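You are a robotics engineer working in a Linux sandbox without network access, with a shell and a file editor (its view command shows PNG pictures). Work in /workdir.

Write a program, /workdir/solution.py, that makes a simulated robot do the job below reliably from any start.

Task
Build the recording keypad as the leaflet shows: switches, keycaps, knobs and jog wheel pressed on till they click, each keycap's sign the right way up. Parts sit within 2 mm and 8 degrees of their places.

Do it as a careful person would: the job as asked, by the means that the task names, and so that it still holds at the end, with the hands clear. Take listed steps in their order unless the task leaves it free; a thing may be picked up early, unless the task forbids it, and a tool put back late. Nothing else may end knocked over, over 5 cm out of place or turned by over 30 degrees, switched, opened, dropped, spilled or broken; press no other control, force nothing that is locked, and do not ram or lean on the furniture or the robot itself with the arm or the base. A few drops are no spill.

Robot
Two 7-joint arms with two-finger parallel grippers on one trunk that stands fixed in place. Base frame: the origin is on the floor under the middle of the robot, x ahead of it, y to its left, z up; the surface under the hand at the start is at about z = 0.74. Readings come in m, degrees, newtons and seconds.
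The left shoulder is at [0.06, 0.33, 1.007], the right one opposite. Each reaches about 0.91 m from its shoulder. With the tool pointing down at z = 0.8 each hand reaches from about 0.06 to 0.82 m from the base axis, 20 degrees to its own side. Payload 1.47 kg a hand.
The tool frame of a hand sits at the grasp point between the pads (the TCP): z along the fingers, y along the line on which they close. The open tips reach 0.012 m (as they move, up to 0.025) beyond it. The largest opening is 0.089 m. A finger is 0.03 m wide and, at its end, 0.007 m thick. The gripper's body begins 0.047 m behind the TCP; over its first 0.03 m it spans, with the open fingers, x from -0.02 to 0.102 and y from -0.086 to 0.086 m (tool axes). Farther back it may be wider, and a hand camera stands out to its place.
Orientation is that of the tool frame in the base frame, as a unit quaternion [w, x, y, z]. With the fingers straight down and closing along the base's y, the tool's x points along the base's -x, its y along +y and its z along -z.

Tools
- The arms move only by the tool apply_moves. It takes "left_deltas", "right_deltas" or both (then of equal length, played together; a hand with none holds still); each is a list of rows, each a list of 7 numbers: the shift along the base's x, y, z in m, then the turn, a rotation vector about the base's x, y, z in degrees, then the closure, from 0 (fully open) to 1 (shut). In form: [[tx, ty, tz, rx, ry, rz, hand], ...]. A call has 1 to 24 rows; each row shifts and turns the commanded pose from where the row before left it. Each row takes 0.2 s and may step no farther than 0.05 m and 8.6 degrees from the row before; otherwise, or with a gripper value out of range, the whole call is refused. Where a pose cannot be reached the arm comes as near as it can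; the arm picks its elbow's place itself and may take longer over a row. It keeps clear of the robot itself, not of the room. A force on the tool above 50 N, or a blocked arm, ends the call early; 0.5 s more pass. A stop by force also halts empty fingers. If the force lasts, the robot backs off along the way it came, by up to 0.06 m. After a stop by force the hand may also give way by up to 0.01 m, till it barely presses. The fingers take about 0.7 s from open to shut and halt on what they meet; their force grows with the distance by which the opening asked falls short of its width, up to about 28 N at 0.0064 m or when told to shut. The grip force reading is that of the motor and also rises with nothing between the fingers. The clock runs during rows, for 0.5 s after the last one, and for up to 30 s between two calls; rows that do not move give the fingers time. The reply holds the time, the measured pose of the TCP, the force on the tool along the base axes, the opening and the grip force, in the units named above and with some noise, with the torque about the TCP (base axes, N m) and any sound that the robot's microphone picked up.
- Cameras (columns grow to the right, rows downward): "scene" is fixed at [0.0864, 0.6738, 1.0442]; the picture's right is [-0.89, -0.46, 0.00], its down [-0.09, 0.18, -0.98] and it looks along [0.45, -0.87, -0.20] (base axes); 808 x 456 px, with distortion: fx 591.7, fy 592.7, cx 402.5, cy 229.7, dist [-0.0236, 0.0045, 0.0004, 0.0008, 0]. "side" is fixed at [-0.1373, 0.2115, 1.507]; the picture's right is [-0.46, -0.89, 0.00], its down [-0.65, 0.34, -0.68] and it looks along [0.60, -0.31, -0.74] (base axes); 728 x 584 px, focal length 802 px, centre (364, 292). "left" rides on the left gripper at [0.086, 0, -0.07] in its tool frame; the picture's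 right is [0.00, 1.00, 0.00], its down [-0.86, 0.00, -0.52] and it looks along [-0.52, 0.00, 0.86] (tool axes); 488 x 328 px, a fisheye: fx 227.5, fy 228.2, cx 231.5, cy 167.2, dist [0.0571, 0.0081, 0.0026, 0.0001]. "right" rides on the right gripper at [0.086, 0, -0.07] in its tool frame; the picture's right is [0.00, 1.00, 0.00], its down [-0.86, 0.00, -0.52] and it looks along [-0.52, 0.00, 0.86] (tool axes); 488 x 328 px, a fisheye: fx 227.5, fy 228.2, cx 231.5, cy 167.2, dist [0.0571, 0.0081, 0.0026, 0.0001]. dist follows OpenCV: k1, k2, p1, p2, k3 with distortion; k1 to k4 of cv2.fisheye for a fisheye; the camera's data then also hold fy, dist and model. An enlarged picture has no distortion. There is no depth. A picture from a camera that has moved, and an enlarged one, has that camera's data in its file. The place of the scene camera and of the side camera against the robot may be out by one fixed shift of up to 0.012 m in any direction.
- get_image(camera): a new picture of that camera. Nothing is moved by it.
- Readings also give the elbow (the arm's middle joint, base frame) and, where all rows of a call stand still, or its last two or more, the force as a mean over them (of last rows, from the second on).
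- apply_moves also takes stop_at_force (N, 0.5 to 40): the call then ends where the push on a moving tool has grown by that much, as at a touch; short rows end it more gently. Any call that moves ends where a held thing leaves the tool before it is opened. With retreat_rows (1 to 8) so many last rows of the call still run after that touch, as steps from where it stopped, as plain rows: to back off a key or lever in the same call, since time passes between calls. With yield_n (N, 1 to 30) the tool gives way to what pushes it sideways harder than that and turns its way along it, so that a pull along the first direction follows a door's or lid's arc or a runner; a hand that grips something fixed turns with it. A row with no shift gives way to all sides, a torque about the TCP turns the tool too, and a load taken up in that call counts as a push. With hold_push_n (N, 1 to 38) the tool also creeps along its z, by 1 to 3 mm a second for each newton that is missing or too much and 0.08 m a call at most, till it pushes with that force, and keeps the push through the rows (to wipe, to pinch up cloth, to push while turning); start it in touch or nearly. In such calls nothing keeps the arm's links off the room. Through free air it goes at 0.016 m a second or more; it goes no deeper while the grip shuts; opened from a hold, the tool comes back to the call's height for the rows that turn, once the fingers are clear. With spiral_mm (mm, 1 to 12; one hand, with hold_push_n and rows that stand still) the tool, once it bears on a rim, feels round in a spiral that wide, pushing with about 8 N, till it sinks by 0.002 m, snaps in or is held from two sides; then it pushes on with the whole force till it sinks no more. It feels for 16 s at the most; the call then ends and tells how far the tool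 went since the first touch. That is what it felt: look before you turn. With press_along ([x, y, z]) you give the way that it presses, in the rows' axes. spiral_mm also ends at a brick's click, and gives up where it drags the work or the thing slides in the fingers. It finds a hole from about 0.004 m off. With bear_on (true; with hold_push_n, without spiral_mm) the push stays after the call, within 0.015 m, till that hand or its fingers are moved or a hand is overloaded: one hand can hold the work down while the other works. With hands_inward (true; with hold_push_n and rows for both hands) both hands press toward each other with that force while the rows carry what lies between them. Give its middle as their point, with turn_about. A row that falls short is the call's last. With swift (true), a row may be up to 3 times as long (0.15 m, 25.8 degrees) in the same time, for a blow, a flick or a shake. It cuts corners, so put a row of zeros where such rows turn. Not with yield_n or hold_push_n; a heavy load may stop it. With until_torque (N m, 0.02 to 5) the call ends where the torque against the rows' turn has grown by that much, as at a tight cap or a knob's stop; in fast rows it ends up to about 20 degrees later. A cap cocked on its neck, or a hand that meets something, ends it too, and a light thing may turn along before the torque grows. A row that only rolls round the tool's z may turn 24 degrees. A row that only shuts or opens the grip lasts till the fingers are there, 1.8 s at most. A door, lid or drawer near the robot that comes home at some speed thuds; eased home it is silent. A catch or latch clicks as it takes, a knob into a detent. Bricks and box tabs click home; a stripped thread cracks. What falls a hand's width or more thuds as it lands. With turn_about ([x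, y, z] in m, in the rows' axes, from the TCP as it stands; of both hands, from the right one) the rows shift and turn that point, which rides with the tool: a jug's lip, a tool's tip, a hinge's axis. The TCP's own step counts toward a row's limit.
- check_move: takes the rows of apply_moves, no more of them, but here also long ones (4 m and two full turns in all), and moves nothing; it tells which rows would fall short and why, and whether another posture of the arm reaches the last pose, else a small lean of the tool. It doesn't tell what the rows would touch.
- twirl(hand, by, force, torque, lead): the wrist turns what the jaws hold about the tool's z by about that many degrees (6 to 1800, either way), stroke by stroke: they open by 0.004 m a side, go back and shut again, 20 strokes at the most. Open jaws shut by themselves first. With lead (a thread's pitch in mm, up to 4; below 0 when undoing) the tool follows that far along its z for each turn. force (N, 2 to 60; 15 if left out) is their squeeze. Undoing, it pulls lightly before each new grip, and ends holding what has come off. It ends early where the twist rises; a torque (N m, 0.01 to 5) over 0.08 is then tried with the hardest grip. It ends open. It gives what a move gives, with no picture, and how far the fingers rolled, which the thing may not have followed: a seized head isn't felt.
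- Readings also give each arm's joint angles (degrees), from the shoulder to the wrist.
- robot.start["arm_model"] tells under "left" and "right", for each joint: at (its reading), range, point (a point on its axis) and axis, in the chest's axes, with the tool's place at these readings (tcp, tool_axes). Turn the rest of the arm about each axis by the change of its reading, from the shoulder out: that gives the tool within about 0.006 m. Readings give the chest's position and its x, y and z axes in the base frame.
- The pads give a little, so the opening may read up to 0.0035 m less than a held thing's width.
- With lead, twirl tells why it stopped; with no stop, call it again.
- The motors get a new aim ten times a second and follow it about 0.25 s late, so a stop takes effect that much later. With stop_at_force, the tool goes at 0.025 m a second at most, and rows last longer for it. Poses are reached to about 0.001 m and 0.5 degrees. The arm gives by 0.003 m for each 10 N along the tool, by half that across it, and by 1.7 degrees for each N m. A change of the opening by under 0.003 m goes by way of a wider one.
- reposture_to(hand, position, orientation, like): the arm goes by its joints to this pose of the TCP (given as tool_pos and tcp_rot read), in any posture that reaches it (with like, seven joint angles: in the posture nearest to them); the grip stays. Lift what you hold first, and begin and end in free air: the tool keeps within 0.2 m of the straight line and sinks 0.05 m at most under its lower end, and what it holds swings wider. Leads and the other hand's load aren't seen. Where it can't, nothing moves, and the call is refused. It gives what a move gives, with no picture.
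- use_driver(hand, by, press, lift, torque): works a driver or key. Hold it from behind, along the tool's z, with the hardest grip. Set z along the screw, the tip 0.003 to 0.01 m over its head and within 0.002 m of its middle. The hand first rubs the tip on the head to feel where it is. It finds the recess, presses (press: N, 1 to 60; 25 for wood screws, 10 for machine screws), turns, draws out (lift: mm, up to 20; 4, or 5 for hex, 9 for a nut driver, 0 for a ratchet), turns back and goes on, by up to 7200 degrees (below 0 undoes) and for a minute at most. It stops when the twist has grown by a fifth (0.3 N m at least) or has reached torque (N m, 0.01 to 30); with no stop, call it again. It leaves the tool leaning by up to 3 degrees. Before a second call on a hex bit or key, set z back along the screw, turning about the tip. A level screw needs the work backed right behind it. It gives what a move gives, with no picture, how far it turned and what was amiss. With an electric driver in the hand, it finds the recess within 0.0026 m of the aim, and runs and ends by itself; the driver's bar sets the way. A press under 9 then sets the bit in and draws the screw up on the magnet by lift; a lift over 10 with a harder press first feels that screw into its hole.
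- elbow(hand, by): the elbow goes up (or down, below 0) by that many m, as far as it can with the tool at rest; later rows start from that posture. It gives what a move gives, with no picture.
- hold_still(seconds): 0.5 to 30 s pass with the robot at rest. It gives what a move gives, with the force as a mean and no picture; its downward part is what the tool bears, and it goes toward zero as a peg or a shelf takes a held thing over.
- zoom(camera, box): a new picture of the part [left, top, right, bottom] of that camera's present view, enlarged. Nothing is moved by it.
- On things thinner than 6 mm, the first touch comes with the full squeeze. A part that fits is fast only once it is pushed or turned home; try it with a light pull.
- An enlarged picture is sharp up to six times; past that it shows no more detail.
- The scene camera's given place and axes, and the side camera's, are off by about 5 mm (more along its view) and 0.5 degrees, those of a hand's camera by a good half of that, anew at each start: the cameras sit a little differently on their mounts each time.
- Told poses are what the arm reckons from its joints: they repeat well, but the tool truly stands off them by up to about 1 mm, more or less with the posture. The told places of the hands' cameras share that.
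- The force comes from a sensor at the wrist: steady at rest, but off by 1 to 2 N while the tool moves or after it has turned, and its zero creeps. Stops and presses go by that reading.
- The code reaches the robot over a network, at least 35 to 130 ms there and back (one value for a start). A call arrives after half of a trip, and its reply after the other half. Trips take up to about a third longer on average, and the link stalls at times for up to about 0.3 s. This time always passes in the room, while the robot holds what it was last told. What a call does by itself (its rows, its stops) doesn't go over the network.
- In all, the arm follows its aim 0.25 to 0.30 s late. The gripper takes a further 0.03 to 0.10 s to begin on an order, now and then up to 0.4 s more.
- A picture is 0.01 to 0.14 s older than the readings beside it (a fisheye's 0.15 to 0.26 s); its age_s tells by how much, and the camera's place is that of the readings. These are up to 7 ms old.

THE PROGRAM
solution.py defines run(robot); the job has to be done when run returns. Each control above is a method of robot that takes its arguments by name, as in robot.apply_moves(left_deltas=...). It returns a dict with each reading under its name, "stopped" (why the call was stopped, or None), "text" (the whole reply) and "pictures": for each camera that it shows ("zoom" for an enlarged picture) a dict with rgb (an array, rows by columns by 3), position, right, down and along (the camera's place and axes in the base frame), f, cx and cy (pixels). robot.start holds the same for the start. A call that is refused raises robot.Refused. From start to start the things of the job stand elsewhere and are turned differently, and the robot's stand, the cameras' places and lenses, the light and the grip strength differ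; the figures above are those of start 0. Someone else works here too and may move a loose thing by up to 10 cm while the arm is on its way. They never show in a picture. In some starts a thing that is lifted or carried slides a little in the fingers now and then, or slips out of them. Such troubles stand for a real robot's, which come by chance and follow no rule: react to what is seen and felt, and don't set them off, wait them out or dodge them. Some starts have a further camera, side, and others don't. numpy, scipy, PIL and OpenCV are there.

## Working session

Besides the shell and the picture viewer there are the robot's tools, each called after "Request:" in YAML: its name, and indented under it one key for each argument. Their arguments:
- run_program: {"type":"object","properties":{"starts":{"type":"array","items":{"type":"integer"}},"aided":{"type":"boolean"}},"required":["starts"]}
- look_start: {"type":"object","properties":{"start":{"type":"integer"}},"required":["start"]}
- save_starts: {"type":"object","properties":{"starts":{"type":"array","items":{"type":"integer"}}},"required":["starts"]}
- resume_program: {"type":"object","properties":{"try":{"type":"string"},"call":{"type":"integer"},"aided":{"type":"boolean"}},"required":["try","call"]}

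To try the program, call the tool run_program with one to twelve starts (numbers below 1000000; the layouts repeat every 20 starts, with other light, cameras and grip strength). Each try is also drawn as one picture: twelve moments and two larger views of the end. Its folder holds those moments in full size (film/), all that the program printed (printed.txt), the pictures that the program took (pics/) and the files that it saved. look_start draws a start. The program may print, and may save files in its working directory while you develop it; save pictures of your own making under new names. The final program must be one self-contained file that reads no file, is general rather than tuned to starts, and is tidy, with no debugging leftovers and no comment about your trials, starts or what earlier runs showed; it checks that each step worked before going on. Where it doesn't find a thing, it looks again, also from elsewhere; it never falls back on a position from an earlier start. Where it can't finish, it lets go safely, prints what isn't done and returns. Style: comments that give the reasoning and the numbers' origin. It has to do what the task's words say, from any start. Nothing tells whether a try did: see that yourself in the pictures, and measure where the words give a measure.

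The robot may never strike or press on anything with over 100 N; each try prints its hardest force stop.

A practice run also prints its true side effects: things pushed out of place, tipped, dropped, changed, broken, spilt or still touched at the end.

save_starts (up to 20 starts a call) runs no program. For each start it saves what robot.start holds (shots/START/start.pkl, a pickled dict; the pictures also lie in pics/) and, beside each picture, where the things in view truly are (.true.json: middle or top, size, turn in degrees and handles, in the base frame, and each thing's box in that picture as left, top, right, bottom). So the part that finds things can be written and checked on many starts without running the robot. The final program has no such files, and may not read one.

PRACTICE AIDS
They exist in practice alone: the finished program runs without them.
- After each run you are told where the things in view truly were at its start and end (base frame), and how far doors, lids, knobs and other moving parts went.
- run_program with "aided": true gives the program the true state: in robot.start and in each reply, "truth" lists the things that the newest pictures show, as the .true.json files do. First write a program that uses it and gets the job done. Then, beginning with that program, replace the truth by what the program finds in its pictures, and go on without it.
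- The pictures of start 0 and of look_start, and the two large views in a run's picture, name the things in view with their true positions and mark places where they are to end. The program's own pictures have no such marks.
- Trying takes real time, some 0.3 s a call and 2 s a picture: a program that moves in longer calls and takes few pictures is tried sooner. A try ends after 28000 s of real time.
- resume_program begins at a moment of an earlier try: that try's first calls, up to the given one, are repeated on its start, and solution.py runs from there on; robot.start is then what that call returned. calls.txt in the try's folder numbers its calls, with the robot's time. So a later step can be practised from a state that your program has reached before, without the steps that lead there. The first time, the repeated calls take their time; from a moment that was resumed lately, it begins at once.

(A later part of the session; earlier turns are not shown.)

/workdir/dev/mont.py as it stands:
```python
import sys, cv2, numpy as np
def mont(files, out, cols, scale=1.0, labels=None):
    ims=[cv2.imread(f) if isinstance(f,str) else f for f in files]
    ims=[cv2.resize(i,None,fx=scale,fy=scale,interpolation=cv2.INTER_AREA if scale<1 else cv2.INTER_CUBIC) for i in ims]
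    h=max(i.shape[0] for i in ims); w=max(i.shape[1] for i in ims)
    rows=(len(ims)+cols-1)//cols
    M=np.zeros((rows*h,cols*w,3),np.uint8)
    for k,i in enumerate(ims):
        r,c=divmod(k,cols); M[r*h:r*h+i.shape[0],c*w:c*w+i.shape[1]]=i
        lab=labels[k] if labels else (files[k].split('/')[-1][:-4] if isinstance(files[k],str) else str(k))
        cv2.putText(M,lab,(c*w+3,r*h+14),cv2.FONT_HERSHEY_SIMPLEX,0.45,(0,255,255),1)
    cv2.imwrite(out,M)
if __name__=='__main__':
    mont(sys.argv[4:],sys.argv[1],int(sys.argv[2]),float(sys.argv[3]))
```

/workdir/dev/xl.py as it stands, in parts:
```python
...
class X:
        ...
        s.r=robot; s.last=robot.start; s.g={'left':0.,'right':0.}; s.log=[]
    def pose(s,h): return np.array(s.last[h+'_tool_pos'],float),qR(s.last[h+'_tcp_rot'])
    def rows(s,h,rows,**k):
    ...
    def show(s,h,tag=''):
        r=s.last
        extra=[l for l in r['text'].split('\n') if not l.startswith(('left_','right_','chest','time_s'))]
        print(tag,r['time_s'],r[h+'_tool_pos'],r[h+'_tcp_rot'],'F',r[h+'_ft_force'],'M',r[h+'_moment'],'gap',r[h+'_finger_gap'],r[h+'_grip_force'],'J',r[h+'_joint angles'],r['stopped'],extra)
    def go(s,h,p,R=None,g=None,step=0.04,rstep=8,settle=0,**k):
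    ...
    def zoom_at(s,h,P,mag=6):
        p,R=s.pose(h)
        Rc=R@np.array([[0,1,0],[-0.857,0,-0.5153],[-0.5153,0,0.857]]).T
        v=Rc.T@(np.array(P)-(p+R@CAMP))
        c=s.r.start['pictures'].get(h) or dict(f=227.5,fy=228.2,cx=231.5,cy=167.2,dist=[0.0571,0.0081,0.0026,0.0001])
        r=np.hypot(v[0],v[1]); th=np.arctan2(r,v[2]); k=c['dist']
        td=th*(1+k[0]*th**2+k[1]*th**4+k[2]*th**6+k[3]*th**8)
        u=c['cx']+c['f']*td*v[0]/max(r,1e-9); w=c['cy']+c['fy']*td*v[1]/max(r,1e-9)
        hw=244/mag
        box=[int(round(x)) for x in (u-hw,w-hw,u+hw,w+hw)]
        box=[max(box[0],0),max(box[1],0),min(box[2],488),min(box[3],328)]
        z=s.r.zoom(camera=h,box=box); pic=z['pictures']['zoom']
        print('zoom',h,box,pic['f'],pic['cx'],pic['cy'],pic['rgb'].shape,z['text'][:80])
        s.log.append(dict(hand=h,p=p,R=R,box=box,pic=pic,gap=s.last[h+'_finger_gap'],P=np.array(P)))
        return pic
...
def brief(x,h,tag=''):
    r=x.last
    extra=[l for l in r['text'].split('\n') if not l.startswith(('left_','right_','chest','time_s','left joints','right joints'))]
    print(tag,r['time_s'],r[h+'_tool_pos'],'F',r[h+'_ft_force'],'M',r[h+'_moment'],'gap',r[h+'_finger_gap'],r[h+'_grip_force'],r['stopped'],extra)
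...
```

Request:
run_program:
  starts: [20]

```text
start 20: the program ran to its end; ended at 163 s after 141 calls; force stops 0; side effects: none; picture: runs/007_start20/film.png
truly, at the start (base frame, m): keypad case middle [0.326, -0.034, 0.757], turned -179.0 degrees; key switch middle [0.26, 0.135, 0.749], turned 103.0 degrees; key switch middle [0.303, 0.083, 0.749], turned -5.0 degrees; key switch middle [0.369, 0.069, 0.749], turned -148.0 degrees; key switch middle [0.387, 0.115, 0.754], turned -90.0 degrees; key switch middle [0.544, 0.171, 0.749], turned 171.0 degrees; key switch middle [0.437, 0.175, 0.754], turned -90.0 degrees; key switch middle [0.437, 0.145, 0.754], turned -90.0 degrees; key switch middle [0.534, 0.024, 0.749], turned -116.0 degrees; blue keycap middle [0.503, -0.183, 0.745], turned -66.0 degrees; black keycap middle [0.465, -0.396, 0.745], turned 80.0 degrees; green keycap middle [0.545, -0.304, 0.745], turned -117.0 degrees; red keycap middle [0.464, -0.09, 0.745], turned 11.0 degrees; orange keycap middle [0.431, -0.324, 0.745], turned 29.0 degrees; purple keycap middle [0.337, -0.149, 0.745], turned -179.0 degrees; yellow keycap middle [0.494, -0.231, 0.745], turned -94.0 degrees
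truly, at the end (base frame, m): keypad case middle [0.326, -0.034, 0.757], turned -179.0 degrees; key switch middle [0.26, 0.135, 0.749], turned 103.0 degrees; key switch middle [0.303, 0.083, 0.749], turned -5.0 degrees; key switch middle [0.369, 0.069, 0.749], turned -148.0 degrees; key switch middle [0.387, 0.115, 0.754], turned -90.0 degrees; key switch middle [0.544, 0.171, 0.749], turned 171.0 degrees; key switch middle [0.437, 0.175, 0.754], turned -90.0 degrees; key switch middle [0.397, 0.014, 0.763], turned -88.0 degrees; key switch middle [0.534, 0.024, 0.749], turned -116.0 degrees; blue keycap middle [0.503, -0.183, 0.745], turned -66.0 degrees; black keycap middle [0.465, -0.396, 0.745], turned 80.0 degrees; green keycap middle [0.545, -0.304, 0.745], turned -117.0 degrees; red keycap middle [0.397, 0.014, 0.775], turned 1.0 degrees; orange keycap middle [0.431, -0.324, 0.745], turned 29.0 degrees; purple keycap middle [0.337, -0.149, 0.745], turned -179.0 degrees; yellow keycap middle [0.494, -0.231, 0.745], turned -94.0 degrees

step 135.0 [0.396, -0.0794, 0.7941] F [2.2, -1.8, 1.2] M [-0.03, -0.18, 0.01] gap 0.0176 28.2 None []
step 136.2 [0.396, -0.0794, 0.7937] F [2.3, -1.4, 1.7] M [-0.05, -0.14, 0.01] gap 0.0176 28.3 None []
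step 137.4 [0.396, -0.0794, 0.7926] F [2.2, -0.4, 2.4] M [-0.14, -0.15, -0.07] gap 0.0176 28.1 None ['heard: snap']
step 138.6 [0.3959, -0.0794, 0.7926] F [1.7, 0.2, 4.7] M [-0.1, -0.08, -0.08] gap 0.0176 28.3 None []
step 139.8 [0.396, -0.0794, 0.7926] F [1.2, 0.6, 6.5] M [0.02, -0.03, -0.09] gap 0.0176 28.2 None []
step 141.0 [0.396, -0.0795, 0.7925] F [0.3, 2.0, 8.7] M [-0.02, 0.04, -0.09] gap 0.0176 27.7 None []
step 142.3 [0.396, -0.0794, 0.7925] F [-0.7, 2.7, 10.8] M [-0.01, -0.02, -0.11] gap 0.0176 28.1 None []
step 143.5 [0.3959, -0.0795, 0.7925] F [-1.2, 3.0, 12.5] M [0.04, 0.0, -0.11] gap 0.0176 28.3 None []
step 144.7 [0.3959, -0.0795, 0.7925] F [-1.8, 3.8, 14.5] M [0.11, 0.05, -0.09] gap 0.0176 27.4 None []
step 145.9 [0.396, -0.0795, 0.7924] F [-2.5, 4.9, 16.3] M [0.07, 0.05, -0.09] gap 0.0176 27.8 None []
step 147.2 [0.396, -0.0795, 0.7924] F [-2.6, 4.7, 16.1] M [0.1, 0.02, -0.1] gap 0.0176 27.6 None []
step 148.4 [0.3961, -0.0794, 0.7911] F [-2.6, 5.1, 16.8] M [0.08, 0.05, -0.09] gap 0.0176 28.2 None []
step 149.6 [0.3963, -0.0795, 0.7904] F [-2.6, 5.1, 16.7] M [0.09, 0.05, -0.09] gap 0.0176 27.7 None []
step 150.8 [0.3962, -0.0793, 0.7894] F [-2.7, 5.2, 17.0] M [0.12, 0.08, -0.09] gap 0.0176 27.9 None []
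step 152.0 [0.3963, -0.0793, 0.789] F [-1.4, 4.8, 16.9] M [0.09, 0.07, -0.09] gap 0.0176 28.2 None []
step 153.2 [0.3965, -0.0796, 0.7882] F [-2.2, 4.9, 17.7] M [0.14, -0.02, -0.09] gap 0.0176 28.3 None []
step 154.4 [0.3966, -0.0796, 0.7878] F [-2.5, 5.5, 18.3] M [0.12, 0.02, -0.09] gap 0.0176 28.2 None []
step 155.7 [0.3967, -0.0795, 0.7864] F [-1.7, 5.3, 17.8] M [0.13, 0.11, -0.1] gap 0.0176 27.2 None []
more 156.9 [0.3968, -0.0795, 0.7864] F [-2.4, 5.5, 18.9] M [0.17, 0.1, -0.09] gap 0.0176 28.1 None []
more 158.1 [0.3968, -0.0795, 0.7864] F [-3.2, 6.6, 21.0] M [0.18, 0.09, -0.11] gap 0.0176 27.6 None []
more 159.3 [0.3968, -0.0795, 0.7864] F [-3.7, 7.1, 22.9] M [0.24, 0.14, -0.11] gap 0.0176 27.7 None []
ease 160.1 [0.3968, -0.0795, 0.7864] F [1.1, 1.5, 9.3] M [0.08, 0.05, -0.1] gap 0.0176 27.5 None []
open 161.6 [0.3967, -0.0793, 0.7862] F [-0.4, 0.1, -0.1] M [-0.01, -0.05, 0.0] gap 0.0275 0.0 None []
zoom left [182, 126, 279, 223] 1111.4 248.9 206.3 (488, 488, 3) 4.89 times; it has an f, cx and cy of its own
real 218.75310349464417
```

```bash
cd /workdir; grep -v '^zoom' runs/007_start20/printed.txt | sed -e 's/ M \[[^]]*\]//' -e 's/None//' -e 's/\[\]//' | cut -c1-110 | awk 'NR<=27 || (NR>=34 && NR<=56) || (NR>=70&&NR<=92)'; python3 - <<'E'
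import sys; sys.path.insert(0,'dev')
from mont import *
import glob
f=sorted(glob.glob('runs/007_start20/pics/*zoom.png'))
ims=[cv2.imread(x) for x in f]
ims=[i[:,160:648] if i.shape[1]>500 else i for i in ims]
mont(ims,'view/a.png',5,0.6,labels=[x[-12:-9] for x in f])
E
```

```text
shut 8.2 [0.4365, 0.1443, 0.7812] F [-0.2, 0.4, -0.3] gap 0.0141 27.8  
lift 9.6 [0.4373, 0.145, 0.8301] F [0.1, -0.1, -0.8] gap 0.0141 27.7  
over 11.4 [0.3968, 0.0142, 0.8303] F [0.1, -0.2, -0.5] gap 0.0141 28.1  
 13.8 [0.3968, 0.014, 0.7993] [-0.001, -0.012, 1.0, 0.001] F [-0.2, 0.0, -0.3] gap 0.0141 27.8 J [56.1, 14.5, 
step 15.2 [0.3966, 0.0142, 0.7983] F [0.2, 0.1, -0.1] gap 0.0141 27.9  
step 16.4 [0.3966, 0.0143, 0.7973] F [-0.1, 0.4, -0.3] gap 0.0141 27.7  
step 17.6 [0.3967, 0.0141, 0.7965] F [0.1, -0.1, -0.4] gap 0.0141 27.6  
step 18.8 [0.3966, 0.0142, 0.7954] F [0.2, 0.0, -0.3] gap 0.0141 27.8  
step 20.0 [0.3967, 0.0142, 0.7943] F [-0.1, -0.1, 0.1] gap 0.0141 27.9  
step 21.2 [0.3971, 0.0137, 0.7939] F [-2.1, 0.1, 2.1] gap 0.0141 28.0  
step 22.5 [0.3967, 0.0138, 0.7918] F [-1.9, 0.2, 0.4] gap 0.0141 28.2  
step 23.7 [0.3967, 0.0137, 0.7919] F [-1.9, 0.2, -0.5] gap 0.0141 28.1  
step 24.9 [0.3962, 0.0137, 0.7911] F [-0.7, 0.4, 0.6] gap 0.0141 27.4  
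step 26.1 [0.3963, 0.0137, 0.79] F [-2.9, 1.3, 2.8] gap 0.0141 27.9  ['heard: snap']
step 27.3 [0.3964, 0.0137, 0.79] F [-4.1, 2.2, 5.5] gap 0.0141 27.7  
step 28.5 [0.3964, 0.0137, 0.79] F [-5.0, 3.2, 7.8] gap 0.0141 27.9  
step 29.7 [0.3964, 0.0137, 0.79] F [-5.6, 3.9, 10.1] gap 0.0141 27.8  
step 30.9 [0.3964, 0.0137, 0.79] F [-6.5, 4.5, 12.2] gap 0.0141 27.7  
step 32.2 [0.3964, 0.0136, 0.79] F [-7.1, 5.3, 14.4] gap 0.0141 27.7  
step 33.6 [0.3964, 0.0136, 0.79] F [-8.1, 5.8, 16.8] gap 0.0141 27.8  
step 34.8 [0.3964, 0.0136, 0.79] F [-8.7, 6.6, 19.0] gap 0.0141 27.9  
step 36.0 [0.3964, 0.0136, 0.79] F [-9.8, 7.6, 21.1] gap 0.0141 28.1  
step 37.2 [0.3965, 0.0136, 0.7898] F [-9.8, 7.9, 22.9] gap 0.0141 28.1  
step 38.4 [0.3966, 0.0136, 0.7897] F [-9.8, 7.8, 22.8] gap 0.0141 28.0  
step 39.9 [0.3965, 0.0137, 0.7897] F [-10.9, 8.5, 25.3] gap 0.0141 27.7  
step 41.1 [0.3966, 0.0137, 0.7893] F [-10.0, 8.6, 26.1] gap 0.0141 28.2  
step 42.3 [0.3973, 0.0138, 0.788] F [-10.0, 8.7, 26.6] gap 0.0141 27.9  
more 50.8 [0.3977, 0.0135, 0.7868] F [-12.0, 11.5, 36.1] gap 0.0141 28.2  
more 52.0 [0.3978, 0.0135, 0.7867] F [-13.0, 12.4, 39.0] gap 0.0141 28.4  
ease 52.9 [0.3976, 0.0135, 0.7867] F [-7.5, 6.9, 22.0] gap 0.0141 27.5  
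open 54.7 [0.3976, 0.0136, 0.7868] F [-0.1, 0.1, -0.1] gap 0.0221 0.0  
shut 61.8 [0.464, -0.0909, 0.7682] F [0.0, 0.3, 0.4] gap 0.0176 28.0  
lift 63.3 [0.4639, -0.09, 0.8297] F [0.0, 0.5, 0.0] gap 0.0176 28.3  
over 65.1 [0.3961, 0.0143, 0.8297] F [0.1, 0.1, 0.0] gap 0.0176 27.8  
 67.5 [0.3972, 0.0144, 0.8036] [0.001, -0.012, 1.0, 0.002] F [-0.2, 0.5, 0.2] gap 0.0176 28.3 J [54.4, 13.9, -
step 68.8 [0.397, 0.0138, 0.8022] F [-0.2, 0.3, -0.4] gap 0.0176 27.9  
step 70.0 [0.3971, 0.0138, 0.8012] F [-0.1, 0.2, -0.4] gap 0.0176 27.2  
step 71.3 [0.3968, 0.0135, 0.8002] F [0.0, 0.2, 0.1] gap 0.0176 28.3  
step 72.5 [0.3967, 0.0136, 0.7992] F [-0.2, 0.3, 0.0] gap 0.0176 28.0  
step 73.7 [0.3967, 0.0135, 0.7988] F [0.2, 0.3, 1.5] gap 0.0176 27.8  
step 74.9 [0.3967, 0.0136, 0.7979] F [-1.0, 0.9, 3.3] gap 0.0176 27.5  ['heard: snap']
step 76.1 [0.3967, 0.0136, 0.7979] F [-1.2, 1.5, 5.1] gap 0.0176 27.5  
step 77.3 [0.3967, 0.0135, 0.7979] F [-2.0, 2.1, 7.1] gap 0.0176 28.1  
step 78.5 [0.3967, 0.0135, 0.7979] F [-2.7, 3.0, 9.5] gap 0.0176 28.1  
step 79.8 [0.3967, 0.0135, 0.7979] F [-3.7, 3.5, 11.5] gap 0.0176 27.6  
step 81.0 [0.3967, 0.0135, 0.7978] F [-4.2, 4.3, 13.9] gap 0.0176 27.5  
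step 82.2 [0.3968, 0.0135, 0.7978] F [-4.9, 5.0, 16.0] gap 0.0176 27.5  
step 83.4 [0.3968, 0.0134, 0.7978] F [-5.8, 5.6, 18.1] gap 0.0176 28.3  
step 84.6 [0.3968, 0.0135, 0.7978] F [-6.8, 5.1, 19.8] gap 0.0176 28.1  
step 85.8 [0.3968, 0.0134, 0.7978] F [-7.2, 7.0, 22.3] gap 0.0176 27.6  
open 103.4 [0.3977, 0.0136, 0.796] F [-0.3, 0.2, 0.0] gap 0.0256 0.1  
shut 111.8 [0.5185, 0.068, 0.7704] F [-0.2, 0.2, -0.1] gap 0.0176 27.9  
lift 113.2 [0.5178, 0.0682, 0.83] F [0.0, 0.3, -0.4] gap 0.0176 27.6  
over 116.6 [0.3954, -0.0798, 0.8301] F [-0.5, 0.3, 0.1] gap 0.0176 28.0  
 119.0 [0.3951, -0.0787, 0.8073] [-0.001, -0.011, 1.0, 0.0] F [-0.1, 0.2, -0.3] gap 0.0176 28.2 J [57.9, 23.6,
step 120.3 [0.3951, -0.0786, 0.8063] F [-0.3, 0.3, 0.0] gap 0.0176 27.9  
step 121.5 [0.3949, -0.0788, 0.8052] F [-0.2, 0.1, -0.4] gap 0.0176 27.8  
step 122.7 [0.3948, -0.0786, 0.8041] F [-0.1, 0.4, -0.2] gap 0.0176 28.0  
step 124.0 [0.3951, -0.0786, 0.8033] F [0.3, 0.3, 0.0] gap 0.0176 28.4  
step 125.2 [0.3954, -0.0789, 0.8029] F [0.5, -0.2, 1.0] gap 0.0176 27.1  
step 126.5 [0.3961, -0.0796, 0.8015] F [1.2, -0.8, 1.1] gap 0.0176 28.3  
step 127.7 [0.396, -0.0795, 0.8006] F [2.2, -0.9, 1.0] gap 0.0176 27.9  
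step 128.9 [0.3959, -0.0796, 0.7988] F [2.3, -1.0, 1.1] gap 0.0176 27.7  
step 130.1 [0.3959, -0.0795, 0.7982] F [2.3, -1.0, 0.8] gap 0.0176 28.0  
step 131.3 [0.396, -0.0795, 0.7974] F [2.6, -0.8, 0.8] gap 0.0176 28.1  
step 132.6 [0.3958, -0.0794, 0.7968] F [2.2, -1.3, 0.6] gap 0.0176 28.3  
step 133.8 [0.3959, -0.0795, 0.7949] F [2.4, -1.4, 0.9] gap 0.0176 28.1  
step 135.0 [0.396, -0.0794, 0.7941] F [2.2, -1.8, 1.2] gap 0.0176 28.2  
step 136.2 [0.396, -0.0794, 0.7937] F [2.3, -1.4, 1.7] gap 0.0176 28.3  
step 137.4 [0.396, -0.0794, 0.7926] F [2.2, -0.4, 2.4] gap 0.0176 28.1  ['heard: snap']
step 138.6 [0.3959, -0.0794, 0.7926] F [1.7, 0.2, 4.7] gap 0.0176 28.3  
step 139.8 [0.396, -0.0794, 0.7926] F [1.2, 0.6, 6.5] gap 0.0176 28.2  
step 141.0 [0.396, -0.0795, 0.7925] F [0.3, 2.0, 8.7] gap 0.0176 27.7  
```

View /workdir/view/a.png

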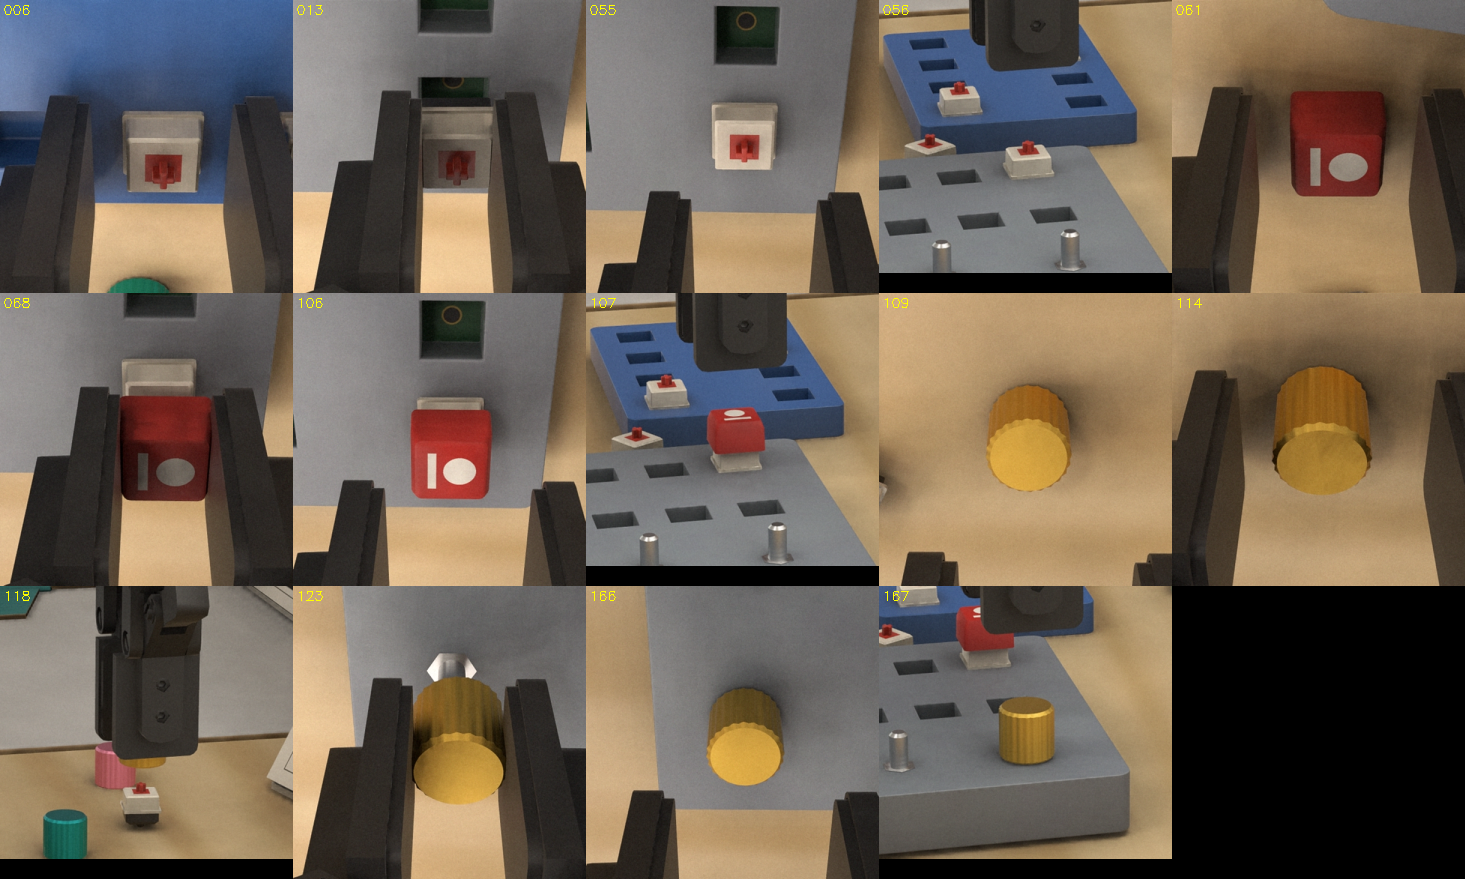

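```bash
cd /workdir
cat > dev/core.py <<'E'
import numpy as np, cv2
from scipy.spatial.transform import Rotation

def rot(*rotvec):
    return Rotation.from_rotvec(np.ravel(rotvec), degrees=True).as_matrix()
def wrap(a): return (a + 180.0) % 360.0 - 180.0
def heading(v): return np.degrees(np.arctan2(v[1], v[0]))
def tool_down(yaw, lean=0.0):
    return rot(0, 0, yaw) @ np.diag([1.0, -1.0, -1.0]) @ rot(0, lean, 0)
CAM_AT = np.array([86.0, 0, -70.0])
CAM_AXES = np.array([[0, 1, 0], [-0.856, 0, -0.517], [-0.517, 0, 0.856]]).T

class Arm:
    def __init__(s, robot, side):
        s.robot, s.side = robot, side
        s.lens = robot.start['pictures'][side]
        s.shoulder = np.array([60., 330 if side == 'left' else -330, 1007])
        s.grip = 0.0; s.log=[]
        s.read(robot.start)
    def read(s, r):
        s.reply = r
        s.pos = np.array(r[s.side + '_tool_pos']) * 1e3
        w, x, y, z = r[s.side + '_tcp_rot']
        s.rot = Rotation.from_quat([x, y, z, w]).as_matrix()
        s.gap = r[s.side + '_finger_gap'] * 1e3
        s.joints = np.array(r[s.side + '_joint angles'])
        s.force=np.array(r[s.side+'_ft_force'])
    def rows(s, rows, **k):
        rows = [[*(np.array(r[:3], float) / 1e3).tolist(), *map(float, r[3:6]), s.grip] for r in rows]
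        for i in range(0, len(rows), 24):
            s.read(s.robot.apply_moves(**{s.side + '_deltas': rows[i:i + 24]}, **k))
            if s.reply['stopped']: break
    def go(s, pos, yaw=None, lean=0, gap=None, rest=1):
        if gap is not None: s.grip = float(np.clip(1 - gap / 88.8, 0, 1))
        R = s.rot if yaw is None else tool_down(yaw, lean)
        d = np.array(pos) - s.pos
        rv = Rotation.from_matrix(R @ s.rot.T).as_rotvec(degrees=True)
        n = int(max(1, np.ceil(np.linalg.norm(d) / 48), np.ceil(np.linalg.norm(rv) / 8.5)))
        s.rows([[*(d / n), *(rv / n)]] * n + [[0] * 6] * rest)
    def look(s, pts, tag=None):
        v = (np.atleast_2d(pts) - s.pos - s.rot @ CAM_AT) @ (s.rot @ CAM_AXES)
        return s.zoom_rays(v, tag)
    def zoom_rays(s, v, tag=None):
        c = s.lens
        r = np.hypot(v[:, 0], v[:, 1]); t = np.arctan2(r, v[:, 2])
        t = t * np.polyval([*c['dist'][::-1], 1], t * t) / np.maximum(r, 1e-9)
        uv = np.c_[c['cx'] + c['f'] * t * v[:, 0], c['cy'] + c['fy'] * t * v[:, 1]]
        size = np.array(c['rgb'].shape[1::-1])
        box = np.r_[np.clip(uv.min(0), 0, size - 40), np.clip(uv.max(0), 40, size)]
        return s.zoom([int(round(b)) for b in box], tag)
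    def zoom(s, box, tag=None):
        pic = s.robot.zoom(camera=s.side, box=box)['pictures']['zoom']
        s.log.append(dict(side=s.side, pos=s.pos.copy(), rot=s.rot.copy(), gap=s.gap, joints=s.joints, pic=pic, tag=tag, box=box))
        return pic
    def upright(s, pos, yaw):
        d = np.array(pos) - s.shoulder
        az = heading(d); sg = 1 if s.side == 'left' else -1
        q = Rotation.from_matrix(tool_down(yaw)).as_quat()
        like = [-sg * az, 0, 0, 120, 0, 60, sg * wrap(yaw - az)]
        s.read(s.robot.reposture_to(hand=s.side, position=(np.array(pos) / 1e3).tolist(), orientation=[float(q[3]), *map(float, q[:3])], like=[float(x) for x in like]))
    def show(s, tag=''):
        extra=[l for l in s.reply['text'].split('\n') if not l.startswith(('left_','right_','chest','time_s','left joints','right joints'))]
        print(tag, s.side, s.reply['time_s'], s.pos.round(1), 'gap', round(s.gap,1), 'F', s.force, 'J', s.joints, extra)
def ball(p, r): return np.array(p) + r * np.r_[np.eye(3), -np.eye(3)]
E
cat > solution.py <<'E'
import sys,os,time,pickle
sys.path.insert(0,'/workdir/dev')
from core import *
def run(robot):
    t0=time.time()
    L,R=Arm(robot,'left'),Arm(robot,'right')
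    truth=robot.start['truth']
    case=[t for t in truth if 'case' in t['name']][0]
    C=np.array(case['centre'])*1e3+rot(0,0,case['yaw'])@[-35,-10,5]
    for a,sg in ((R,-1),(L,1)):
        a.upright([330,sg*480,1050],-sg*90); a.show('park')
    for a,sg in ((R,-1),(L,1)):
        for y in (380,190,0):
            a.go([500,sg*(y+86),1050],-sg*90,rest=2); a.show('survey')
            for box in ([85,10,240,175],[223,10,378,175]): a.zoom(box,'survey')
        if os.path.basename(os.getcwd()).split('start')[1] in ('20','2','8'):
            az=heading(C-a.shoulder)
            a.go([C[0],C[1],950],-sg*90)
            for rel,lean,d in ((-120,0,170),(-60,0,220),(0,25,170),(0,-20,200),(60,0,170),(120,0,220),(0,0,150)):
                Rr=tool_down(az+sg*rel,lean); ax=Rr@CAM_AXES[:,2]
                a.go(C-ax*d-Rr@CAM_AT,az+sg*rel,lean,rest=3); a.show('ba')
                a.look(ball(C,68),'ba')
            a.go([400,sg*200,900],az,rest=1)
            for gap in (88.8,55,25):
                a.go(a.pos,gap=gap,rest=3); a.show('gap')
                tip=12+np.sqrt(55**2-(a.gap/2-8.9)**2)-42.04
                a.look(a.pos+np.array([[15,-gap/2-12,tip+4],[15,gap/2+12,tip+4],[0,0,-20]])@a.rot.T,'fingers')
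                for sd in (-1,1):
                    a.look(ball(a.pos+a.rot@[5,sd*(gap/2+3),tip-14],26),'finger')
            a.go(a.pos+[0,0,100],-sg*90,gap=88.8)
        a.go([330,sg*480,1050],-sg*90)
    pickle.dump(dict(log=L.log+R.log,truth=truth),open('log.pkl','wb'))
    print('real',time.time()-t0)
E
```

```text
(no output)
```

Request:
run_program:
  starts: [20,2,8]
  aided: true

```text
start 20: the program ran to its end; ended at 87 s after 80 calls; force stops 0; side effects: none; picture: runs/008_start20/film.png
truly, at the start (base frame, m): keypad case middle [0.326, -0.034, 0.757], turned -179.0 degrees; key switch middle [0.26, 0.135, 0.749], turned 103.0 degrees; key switch middle [0.303, 0.083, 0.749], turned -5.0 degrees; key switch middle [0.369, 0.069, 0.749], turned -148.0 degrees; key switch middle [0.387, 0.115, 0.754], turned -90.0 degrees; key switch middle [0.544, 0.171, 0.749], turned 171.0 degrees; key switch middle [0.437, 0.175, 0.754], turned -90.0 degrees; key switch middle [0.437, 0.145, 0.754], turned -90.0 degrees; key switch middle [0.534, 0.024, 0.749], turned -116.0 degrees; blue keycap middle [0.503, -0.183, 0.745], turned -66.0 degrees; black keycap middle [0.465, -0.396, 0.745], turned 80.0 degrees; green keycap middle [0.545, -0.304, 0.745], turned -117.0 degrees; red keycap middle [0.464, -0.09, 0.745], turned 11.0 degrees; orange keycap middle [0.431, -0.324, 0.745], turned 29.0 degrees; purple keycap middle [0.337, -0.149, 0.745], turned -179.0 degrees; yellow keycap middle [0.494, -0.231, 0.745], turned -94.0 degrees
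truly, at the end (base frame, m): keypad case middle [0.326, -0.034, 0.757], turned -179.0 degrees; key switch middle [0.26, 0.135, 0.749], turned 103.0 degrees; key switch middle [0.303, 0.083, 0.749], turned -5.0 degrees; key switch middle [0.369, 0.069, 0.749], turned -148.0 degrees; key switch middle [0.387, 0.115, 0.754], turned -90.0 degrees; key switch middle [0.544, 0.171, 0.749], turned 171.0 degrees; key switch middle [0.437, 0.175, 0.754], turned -90.0 degrees; key switch middle [0.437, 0.145, 0.754], turned -90.0 degrees; key switch middle [0.534, 0.024, 0.749], turned -116.0 degrees; blue keycap middle [0.503, -0.183, 0.745], turned -66.0 degrees; black keycap middle [0.465, -0.396, 0.745], turned 80.0 degrees; green keycap middle [0.545, -0.304, 0.745], turned -117.0 degrees; red keycap middle [0.464, -0.09, 0.745], turned 11.0 degrees; orange keycap middle [0.431, -0.324, 0.745], turned 29.0 degrees; purple keycap middle [0.337, -0.149, 0.745], turned -179.0 degrees; yellow keycap middle [0.494, -0.231, 0.745], turned -94.0 degrees
ba right 18.6 [353.3   3.2 880.1] gap 88.8 F [-0.3  1.  -1.5] J [ 16.4   2.1  32.5 130.1  -1.8  48.2 -55.8] []
ba right 21.5 [339.5 -44.9 831.2] gap 88.8 F [-0.1  2.1 -2.1] J [ 16.2  -7.6  38.1 161.   36.3   0.5 -26.5] []
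ba right 24.0 [397.2  13.6 851.2] gap 88.8 F [-1.1  1.2 -1.9] J [ 10.   32.2  42.4 100.5 -19.2  76.5  14.1] []
ba right 26.9 [363.  -24.2 837.5] gap 88.8 F [-0.4  1.5 -2.2] J [  4.5   5.7  40.8 135.2  -6.   40.9  64. ] []
ba right 29.8 [367.6 -50.1 880.6] gap 88.8 F [-0.4  1.6 -1.8] J [  4.   -4.4  38.1 136.2   3.6  47.1 114.2] []
ba right 34.1 [355.9 -28.7 820.3] gap 88.8 F [-0.5  1.7 -2.2] J [  6.3   6.8  39.1 137.6  -7.2  37.6   5.4] []
gap right 37.4 [ 399.7 -200.2  899.8] gap 88.8 F [-0.5  1.7 -2.2] J [ -6.1 -17.   26.4 144.4   9.6  51.2 -32.2] []
gap right 39.5 [ 399.7 -200.2  899.8] gap 54.7 F [-0.5  1.6 -2. ] J [ -6.1 -17.   26.4 144.4   9.6  51.2 -32.2] []
gap right 41.6 [ 399.7 -200.2  899.8] gap 24.8 F [-0.6  1.5 -2.1] J [ -6.1 -17.   26.4 144.4   9.6  51.2 -32.2] []
survey left 47.9 [ 500.3  465.9 1049.5] gap 88.8 F [-0.5  1.9  0.2] J [ -21.5   -3.6    4.2  107.3    0.2   76.4 -107.2] []
survey left 49.8 [ 500.3  275.9 1050.3] gap 88.8 F [-0.2  2.3  0.2] J [-10.2  -7.2  16.1 110.8   2.1  76.3 -84.6] []
survey left 51.8 [ 499.    86.1 1049.8] gap 88.8 F [-0.5  1.8  0.3] J [  2.1   5.1  28.3  97.9  -2.4  77.7 -59. ] []
ba left 57.0 [359.1 -24.3 837.5] gap 88.8 F [0.1 0.2 0. ] J [   6.2   13.4   44.3  128.2  -13.7   42.8 -110. ] []
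ba left 59.9 [351.6 -50.3 880.6] gap 88.8 F [-0.4  1.6  0.3] J [ 14.8   9.9  38.8 122.5  -8.2  49.9 -50.8] []
ba left 62.8 [340.7  -0.9 831.8] gap 88.8 F [-0.9  2.5  1. ] J [ 11.1  -1.6  40.6 156.2   8.8   0.   -6.6] []
ba left 65.3 [394.4 -61.4 850.4] gap 88.8 F [-0.6  2.3  0.2] J [ 23.   35.9  33.8  91.3 -17.5  78.8  12. ] []
ba left 68.2 [362.7 -23.1 837.4] gap 88.8 F [-0.7  2.5  0.1] J [ 21.8  11.4  27.9 127.6  -7.4  42.8  65. ] []
ba left 71.0 [369.2   2.3 881. ] gap 88.8 F [-0.5  2.2  0.6] J [ 23.7   3.   23.2 128.9  -1.7  48.1 118.2] []
ba left 75.3 [356.3 -17.4 820.9] gap 88.8 F [-0.8  2.5  0. ] J [ 15.5  12.7  34.2 130.3 -11.3  39.6   8.4] []
gap left 78.6 [399.1 200.4 899.7] gap 88.8 F [-0.7  2.5  0.2] J [  1.1 -16.4  19.3 144.7   7.2  50.9 -34.5] []
gap left 80.7 [399.1 200.4 899.8] gap 54.7 F [-0.9  2.4  0.3] J [  1.1 -16.4  19.3 144.7   7.2  50.9 -34.5] []
gap left 82.5 [399.1 200.4 899.8] gap 24.8 F [-0.8  2.3  0.4] J [  1.1 -16.4  19.3 144.7   7.2  50.9 -34.5] []
real 120.91150760650635

start 2: the program ran to its end; ended at 88 s after 80 calls; force stops 0; side effects: none; picture: runs/008_start2/film.png
truly, at the start (base frame, m): keypad case middle [0.441, 0.071, 0.757], turned -3.0 degrees; key switch middle [0.404, 0.319, 0.749], turned -69.0 degrees; key switch middle [0.477, 0.359, 0.749], turned -149.0 degrees; key switch middle [0.487, 0.245, 0.754], turned -90.0 degrees; key switch middle [0.595, 0.227, 0.749], turned -102.0 degrees; key switch middle [0.572, 0.311, 0.749], turned -144.0 degrees; key switch middle [0.701, 0.232, 0.749], turned 65.0 degrees; key switch middle [0.537, 0.245, 0.754], turned -90.0 degrees; key switch middle [0.537, 0.215, 0.754], turned -90.0 degrees; blue keycap middle [0.625, -0.054, 0.745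], turned -118.0 degrees; black keycap middle [0.503, -0.251, 0.745], turned 162.0 degrees; green keycap middle [0.616, -0.12, 0.745], turned -7.0 degrees; red keycap middle [0.5, -0.142, 0.745], turned 18.0 degrees; orange keycap middle [0.556, -0.147, 0.745], turned 60.0 degrees; purple keycap middle [0.585, -0.071, 0.745], turned -67.0 degrees; yellow keycap middle [0.63, 0.09, 0.745], turned 122.0 degrees
truly, at the end (base frame, m): keypad case middle [0.441, 0.071, 0.757], turned -3.0 degrees; key switch middle [0.404, 0.319, 0.749], turned -69.0 degrees; key switch middle [0.477, 0.359, 0.749], turned -149.0 degrees; key switch middle [0.487, 0.245, 0.754], turned -90.0 degrees; key switch middle [0.595, 0.227, 0.749], turned -102.0 degrees; key switch middle [0.572, 0.311, 0.749], turned -144.0 degrees; key switch middle [0.701, 0.232, 0.749], turned 65.0 degrees; key switch middle [0.537, 0.245, 0.754], turned -90.0 degrees; key switch middle [0.537, 0.215, 0.754], turned -90.0 degrees; blue keycap middle [0.625, -0.054, 0.745], turned -118.0 degrees; black keycap middle [0.503, -0.251, 0.745], turned 162.0 degrees; green keycap middle [0.616, -0.12, 0.745], turned -7.0 degrees; red keycap middle [0.5, -0.142, 0.745], turned 18.0 degrees; orange keycap middle [0.556, -0.147, 0.745], turned 60.0 degrees; purple keycap middle [0.585, -0.071, 0.745], turned -67.0 degrees; yellow keycap middle [0.63, 0.09, 0.745], turned 122.0 degrees
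4] []
ba right 19.3 [396.3  88.7 880.4] gap 88.8 F [0.2 0.5 0.2] J [ 17.6  22.   37.4 108.3 -16.3  55.  -46.4] []
ba right 22.2 [385.9  40.2 831.7] gap 88.8 F [-0.1  1.   0. ] J [ 25.6   8.5  20.  143.6 -19.1   3.9  14.9] []
ba right 24.8 [439.6 101.3 850.6] gap 88.8 F [ 0.4  1.  -0.2] J [ 35.2  46.4  21.5  69.5 -14.   86.7   7.9] []
ba right 27.7 [408.   61.9 837.8] gap 88.8 F [0.  1.2 0. ] J [ 35.6  20.   13.6 114.2  -6.1  46.4  64. ] []
ba right 30.7 [414.2  36.3 880.4] gap 88.8 F [0.2 0.5 0.3] J [ 40.8  13.4   5.6 115.2  -2.1  51.8 118.8] []
ba right 35.0 [398.6  55.8 820.4] gap 88.8 F [ 0.6  1.  -0.2] J [ 28.4  21.1  21.3 117.1 -10.8  43.9   7.5] []
gap right 38.7 [ 399.7 -200.   900.1] gap 88.8 F [ 0.   0.7 -0.2] J [ 10.6 -15.6  10.1 144.5   3.6  50.9 -30.3] []
gap right 40.6 [ 399.7 -200.   900.2] gap 54.8 F [-0.1  0.8 -0.3] J [ 10.6 -15.6  10.1 144.5   3.6  50.9 -30.3] []
gap right 42.7 [ 399.8 -200.   900.2] gap 24.8 F [ 0.   1.  -0.3] J [ 10.6 -15.6  10.1 144.5   3.6  50.9 -30.3] []
survey left 49.1 [ 500.4  465.2 1049.5] gap 88.8 F [-0.5 -0.7  0.2] J [ -21.5   -3.6    4.3  107.4    0.2   76.3 -107.2] []
survey left 51.1 [ 500.4  275.8 1050.1] gap 88.8 F [-0.8 -0.4  0.3] J [-10.2  -7.3  16.2 111.    2.   76.  -84.8] []
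survey left 53.1 [ 499.2   85.9 1049.7] gap 88.8 F [-0.4 -0.6  0.3] J [  2.    5.1  28.5  98.   -2.6  77.6 -59.2] []
ba left 57.6 [404.3  62.3 837.7] gap 88.8 F [-0.4 -0.2  0.2] J [   7.4    6.    30.6  134.3   -5.1   40.7 -115.6] []
ba left 60.6 [402.2  34.5 879.9] gap 88.8 F [-1.1 -0.4  0.6] J [ 12.    3.5  29.1 128.7  -2.2  48.1 -55.5] []
ba left 63.5 [381.4  82.1 831. ] gap 88.8 F [-1.1 -0.2  0.1] J [ 16.2  -5.8  28.6 160.3  32.1  -0.3 -24.6] []
ba left 66.1 [445.3  31.4 851.7] gap 88.8 F [-1.2 -0.7  0.3] J [  5.5  32.2  39.   98.7 -18.2  76.9  13.4] []
ba left 69.0 [407.5  64.  837.3] gap 88.8 F [-1.1 -0.4  0.2] J [  2.9   6.7  34.5 133.8  -5.2  40.9  63.5] []
ba left 71.9 [408.4  90.2 880.7] gap 88.8 F [-1.  -0.5  0.1] J [  3.2  -2.4  31.3 134.6   1.6  47.4 115.7] []
ba left 76.3 [399.   67.6 820.7] gap 88.8 F [-1.1 -0.4  0.4] J [  3.7   7.4  33.9 136.5  -6.7  37.5   4.8] []
gap left 79.5 [400.1 200.  899.6] gap 88.8 F [-1.1 -0.4  0.4] J [ -6.6 -17.2  26.9 144.6  10.   51.  -24.5] []
gap left 81.3 [400.1 200.  899.6] gap 54.8 F [-1.3 -0.3  0.3] J [ -6.6 -17.2  26.9 144.6  10.   51.  -24.5] []
gap left 83.3 [400.1 200.  899.6] gap 24.8 F [-1.1 -0.4  0.4] J [ -6.6 -17.2  26.9 144.6  10.   51.  -24.6] []
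real 121.46298575401306

start 8: the program ran to its end; ended at 87 s after 80 calls; force stops 0; side effects: none; picture: runs/008_start8/film.png
truly, at the start (base frame, m): keypad case middle [0.462, 0.06, 0.757], turned -90.0 degrees; key switch middle [0.396, 0.294, 0.754], turned -95.0 degrees; key switch middle [0.271, 0.248, 0.749], turned 38.0 degrees; key switch middle [0.498, 0.272, 0.749], turned -38.0 degrees; key switch middle [0.289, 0.117, 0.749], turned -109.0 degrees; key switch middle [0.445, 0.336, 0.748], turned -81.0 degrees; key switch middle [0.443, 0.26, 0.754], turned -95.0 degrees; key switch middle [0.441, 0.23, 0.754], turned -95.0 degrees; key switch middle [0.439, 0.201, 0.754], turned -95.0 degrees; blue keycap middle [0.369, -0.169, 0.745], turned 73.0 degrees; black keycap middle [0.306, -0.227, 0.745], turned 91.0 degrees; green keycap middle [0.493, -0.224, 0.745], turned -86.0 degrees; red keycap middle [0.308, -0.047, 0.745], turned -145.0 degrees; orange keycap middle [0.337, -0.296, 0.745], turned -163.0 degrees; purple keycap middle [0.337, -0.124, 0.745], turned -148.0 degrees; yellow keycap middle [0.603, -0.039, 0.745], turned -62.0 degrees
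truly, at the end (base frame, m): keypad case middle [0.462, 0.06, 0.757], turned -90.0 degrees; key switch middle [0.396, 0.294, 0.754], turned -95.0 degrees; key switch middle [0.271, 0.248, 0.749], turned 38.0 degrees; key switch middle [0.498, 0.272, 0.749], turned -38.0 degrees; key switch middle [0.289, 0.117, 0.749], turned -109.0 degrees; key switch middle [0.445, 0.336, 0.748], turned -81.0 degrees; key switch middle [0.443, 0.26, 0.754], turned -95.0 degrees; key switch middle [0.441, 0.23, 0.754], turned -95.0 degrees; key switch middle [0.439, 0.201, 0.754], turned -95.0 degrees; blue keycap middle [0.369, -0.169, 0.745], turned 73.0 degrees; black keycap middle [0.306, -0.227, 0.745], turned 91.0 degrees; green keycap middle [0.493, -0.224, 0.745], turned -86.0 degrees; red keycap middle [0.308, -0.047, 0.745], turned -145.0 degrees; orange keycap middle [0.337, -0.296, 0.745], turned -163.0 degrees; purple keycap middle [0.337, -0.124, 0.745], turned -148.0 degrees; yellow keycap middle [0.603, -0.039, 0.745], turned -62.0 degrees
 21.4  32.6  35.2  93.2 -20.8  60.7 -44.5] []
ba right 21.6 [432.   72.6 831.7] gap 88.9 F [-0.4  0.6  0.6] J [ 28.7  16.7  16.  131.9 -22.1   7.7  16.8] []
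ba right 24.4 [485.5 131.2 849.8] gap 88.9 F [-2.  -0.8 -0.2] J [ 43.4  69.1  16.5  27.1 -14.4 104.7   3.8] []
ba right 27.3 [454.8  96.  838.5] gap 88.9 F [-1.2 -0.2  0.1] J [45.1 29.3  2.4 99.  -1.3 52.  60.3] []
ba right 30.2 [460.3  68.9 880.1] gap 88.9 F [-1.  -0.2  0.3] J [ 52.1  23.1  -8.2 101.6   3.5  55.5 115.5] []
ba right 34.5 [447.5  88.8 819.9] gap 88.9 F [-1.5 -0.3  0.1] J [ 36.1  29.5  12.7 103.1  -8.5  48.2   5.6] []
gap right 38.3 [ 399.  -200.4  899.4] gap 88.9 F [-1.2 -0.2  0.1] J [ 17.2 -15.3   3.6 144.6   1.3  50.8 -27.4] []
gap right 40.3 [ 398.9 -200.4  899.4] gap 54.9 F [-1.2 -0.3  0.3] J [ 17.2 -15.3   3.6 144.6   1.3  50.8 -27.4] []
gap right 42.3 [ 399.  -200.4  899.4] gap 24.8 F [-1.3 -0.1  0.1] J [ 17.2 -15.3   3.6 144.6   1.3  50.8 -27.4] []
survey left 48.6 [ 500.7  465.9 1049. ] gap 88.9 F [1.6 2.6 0.8] J [ -21.4   -3.5    4.1  107.3    0.2   76.2 -107.5] []
survey left 50.5 [ 499.3  276.  1050.3] gap 88.9 F [1.5 2.6 0.8] J [-10.1  -7.4  16.  111.    2.1  76.2 -84.9] []
survey left 52.5 [ 500.6   85.8 1049.9] gap 88.9 F [1.3 2.5 0.5] J [  2.2   5.4  28.2  97.6  -2.6  77.7 -59.2] []
ba left 56.8 [451.2  93.6 837.1] gap 88.9 F [0.4 1.2 0.1] J [  -1.6   10.3   33.1  129.7   -8.3   41.9 -113.7] []
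ba left 59.7 [450.8  67.9 880.7] gap 88.9 F [1.6 2.4 0.7] J [  5.3   7.3  29.2 124.3  -4.8  49.6 -53.7] []
ba left 62.6 [426.2 109.5 830.6] gap 88.9 F [0.7 4.6 1.3] J [  4.1  -2.2  30.4 157.2  16.1  -0.2 -12.1] []
ba left 65.0 [495.9  69.3 851.2] gap 88.9 F [2.8 1.9 0.7] J [  6.9  33.7  30.   93.  -14.8  78.1  10.1] []
ba left 67.9 [453.3  95.8 837.8] gap 88.9 F [2.  3.4 0.9] J [  7.2   9.5  23.7 129.5  -5.4  42.1  63.6] []
ba left 70.8 [453.  122.1 880.5] gap 88.9 F [1.4 2.4 0.6] J [  8.8   1.9  19.1 130.   -0.7  48.2 117.3] []
ba left 75.1 [444.9  99.9 820.4] gap 88.9 F [1.9 3.2 1.1] J [  5.2  10.3  25.7 132.3  -7.   38.6   5. ] []
gap left 78.0 [399.6 200.  899.5] gap 88.9 F [2.  3.3 1.1] J [ 1.000e-01 -1.630e+01  2.040e+01  1.445e+02  7.300e+00  5.100e+01
 -1.590e+01] []
gap left 80.0 [399.5 199.9 899.6] gap 54.9 F [2.  3.3 1. ] J [ 1.000e-01 -1.630e+01  2.040e+01  1.445e+02  7.300e+00  5.100e+01
 -1.590e+01] []
gap left 82.1 [399.6 199.9 899.6] gap 24.8 F [1.9 3.2 1. ] J [ 1.000e-01 -1.630e+01  2.040e+01  1.445e+02  7.300e+00  5.100e+01
 -1.590e+01] []
real 122.36266565322876
```

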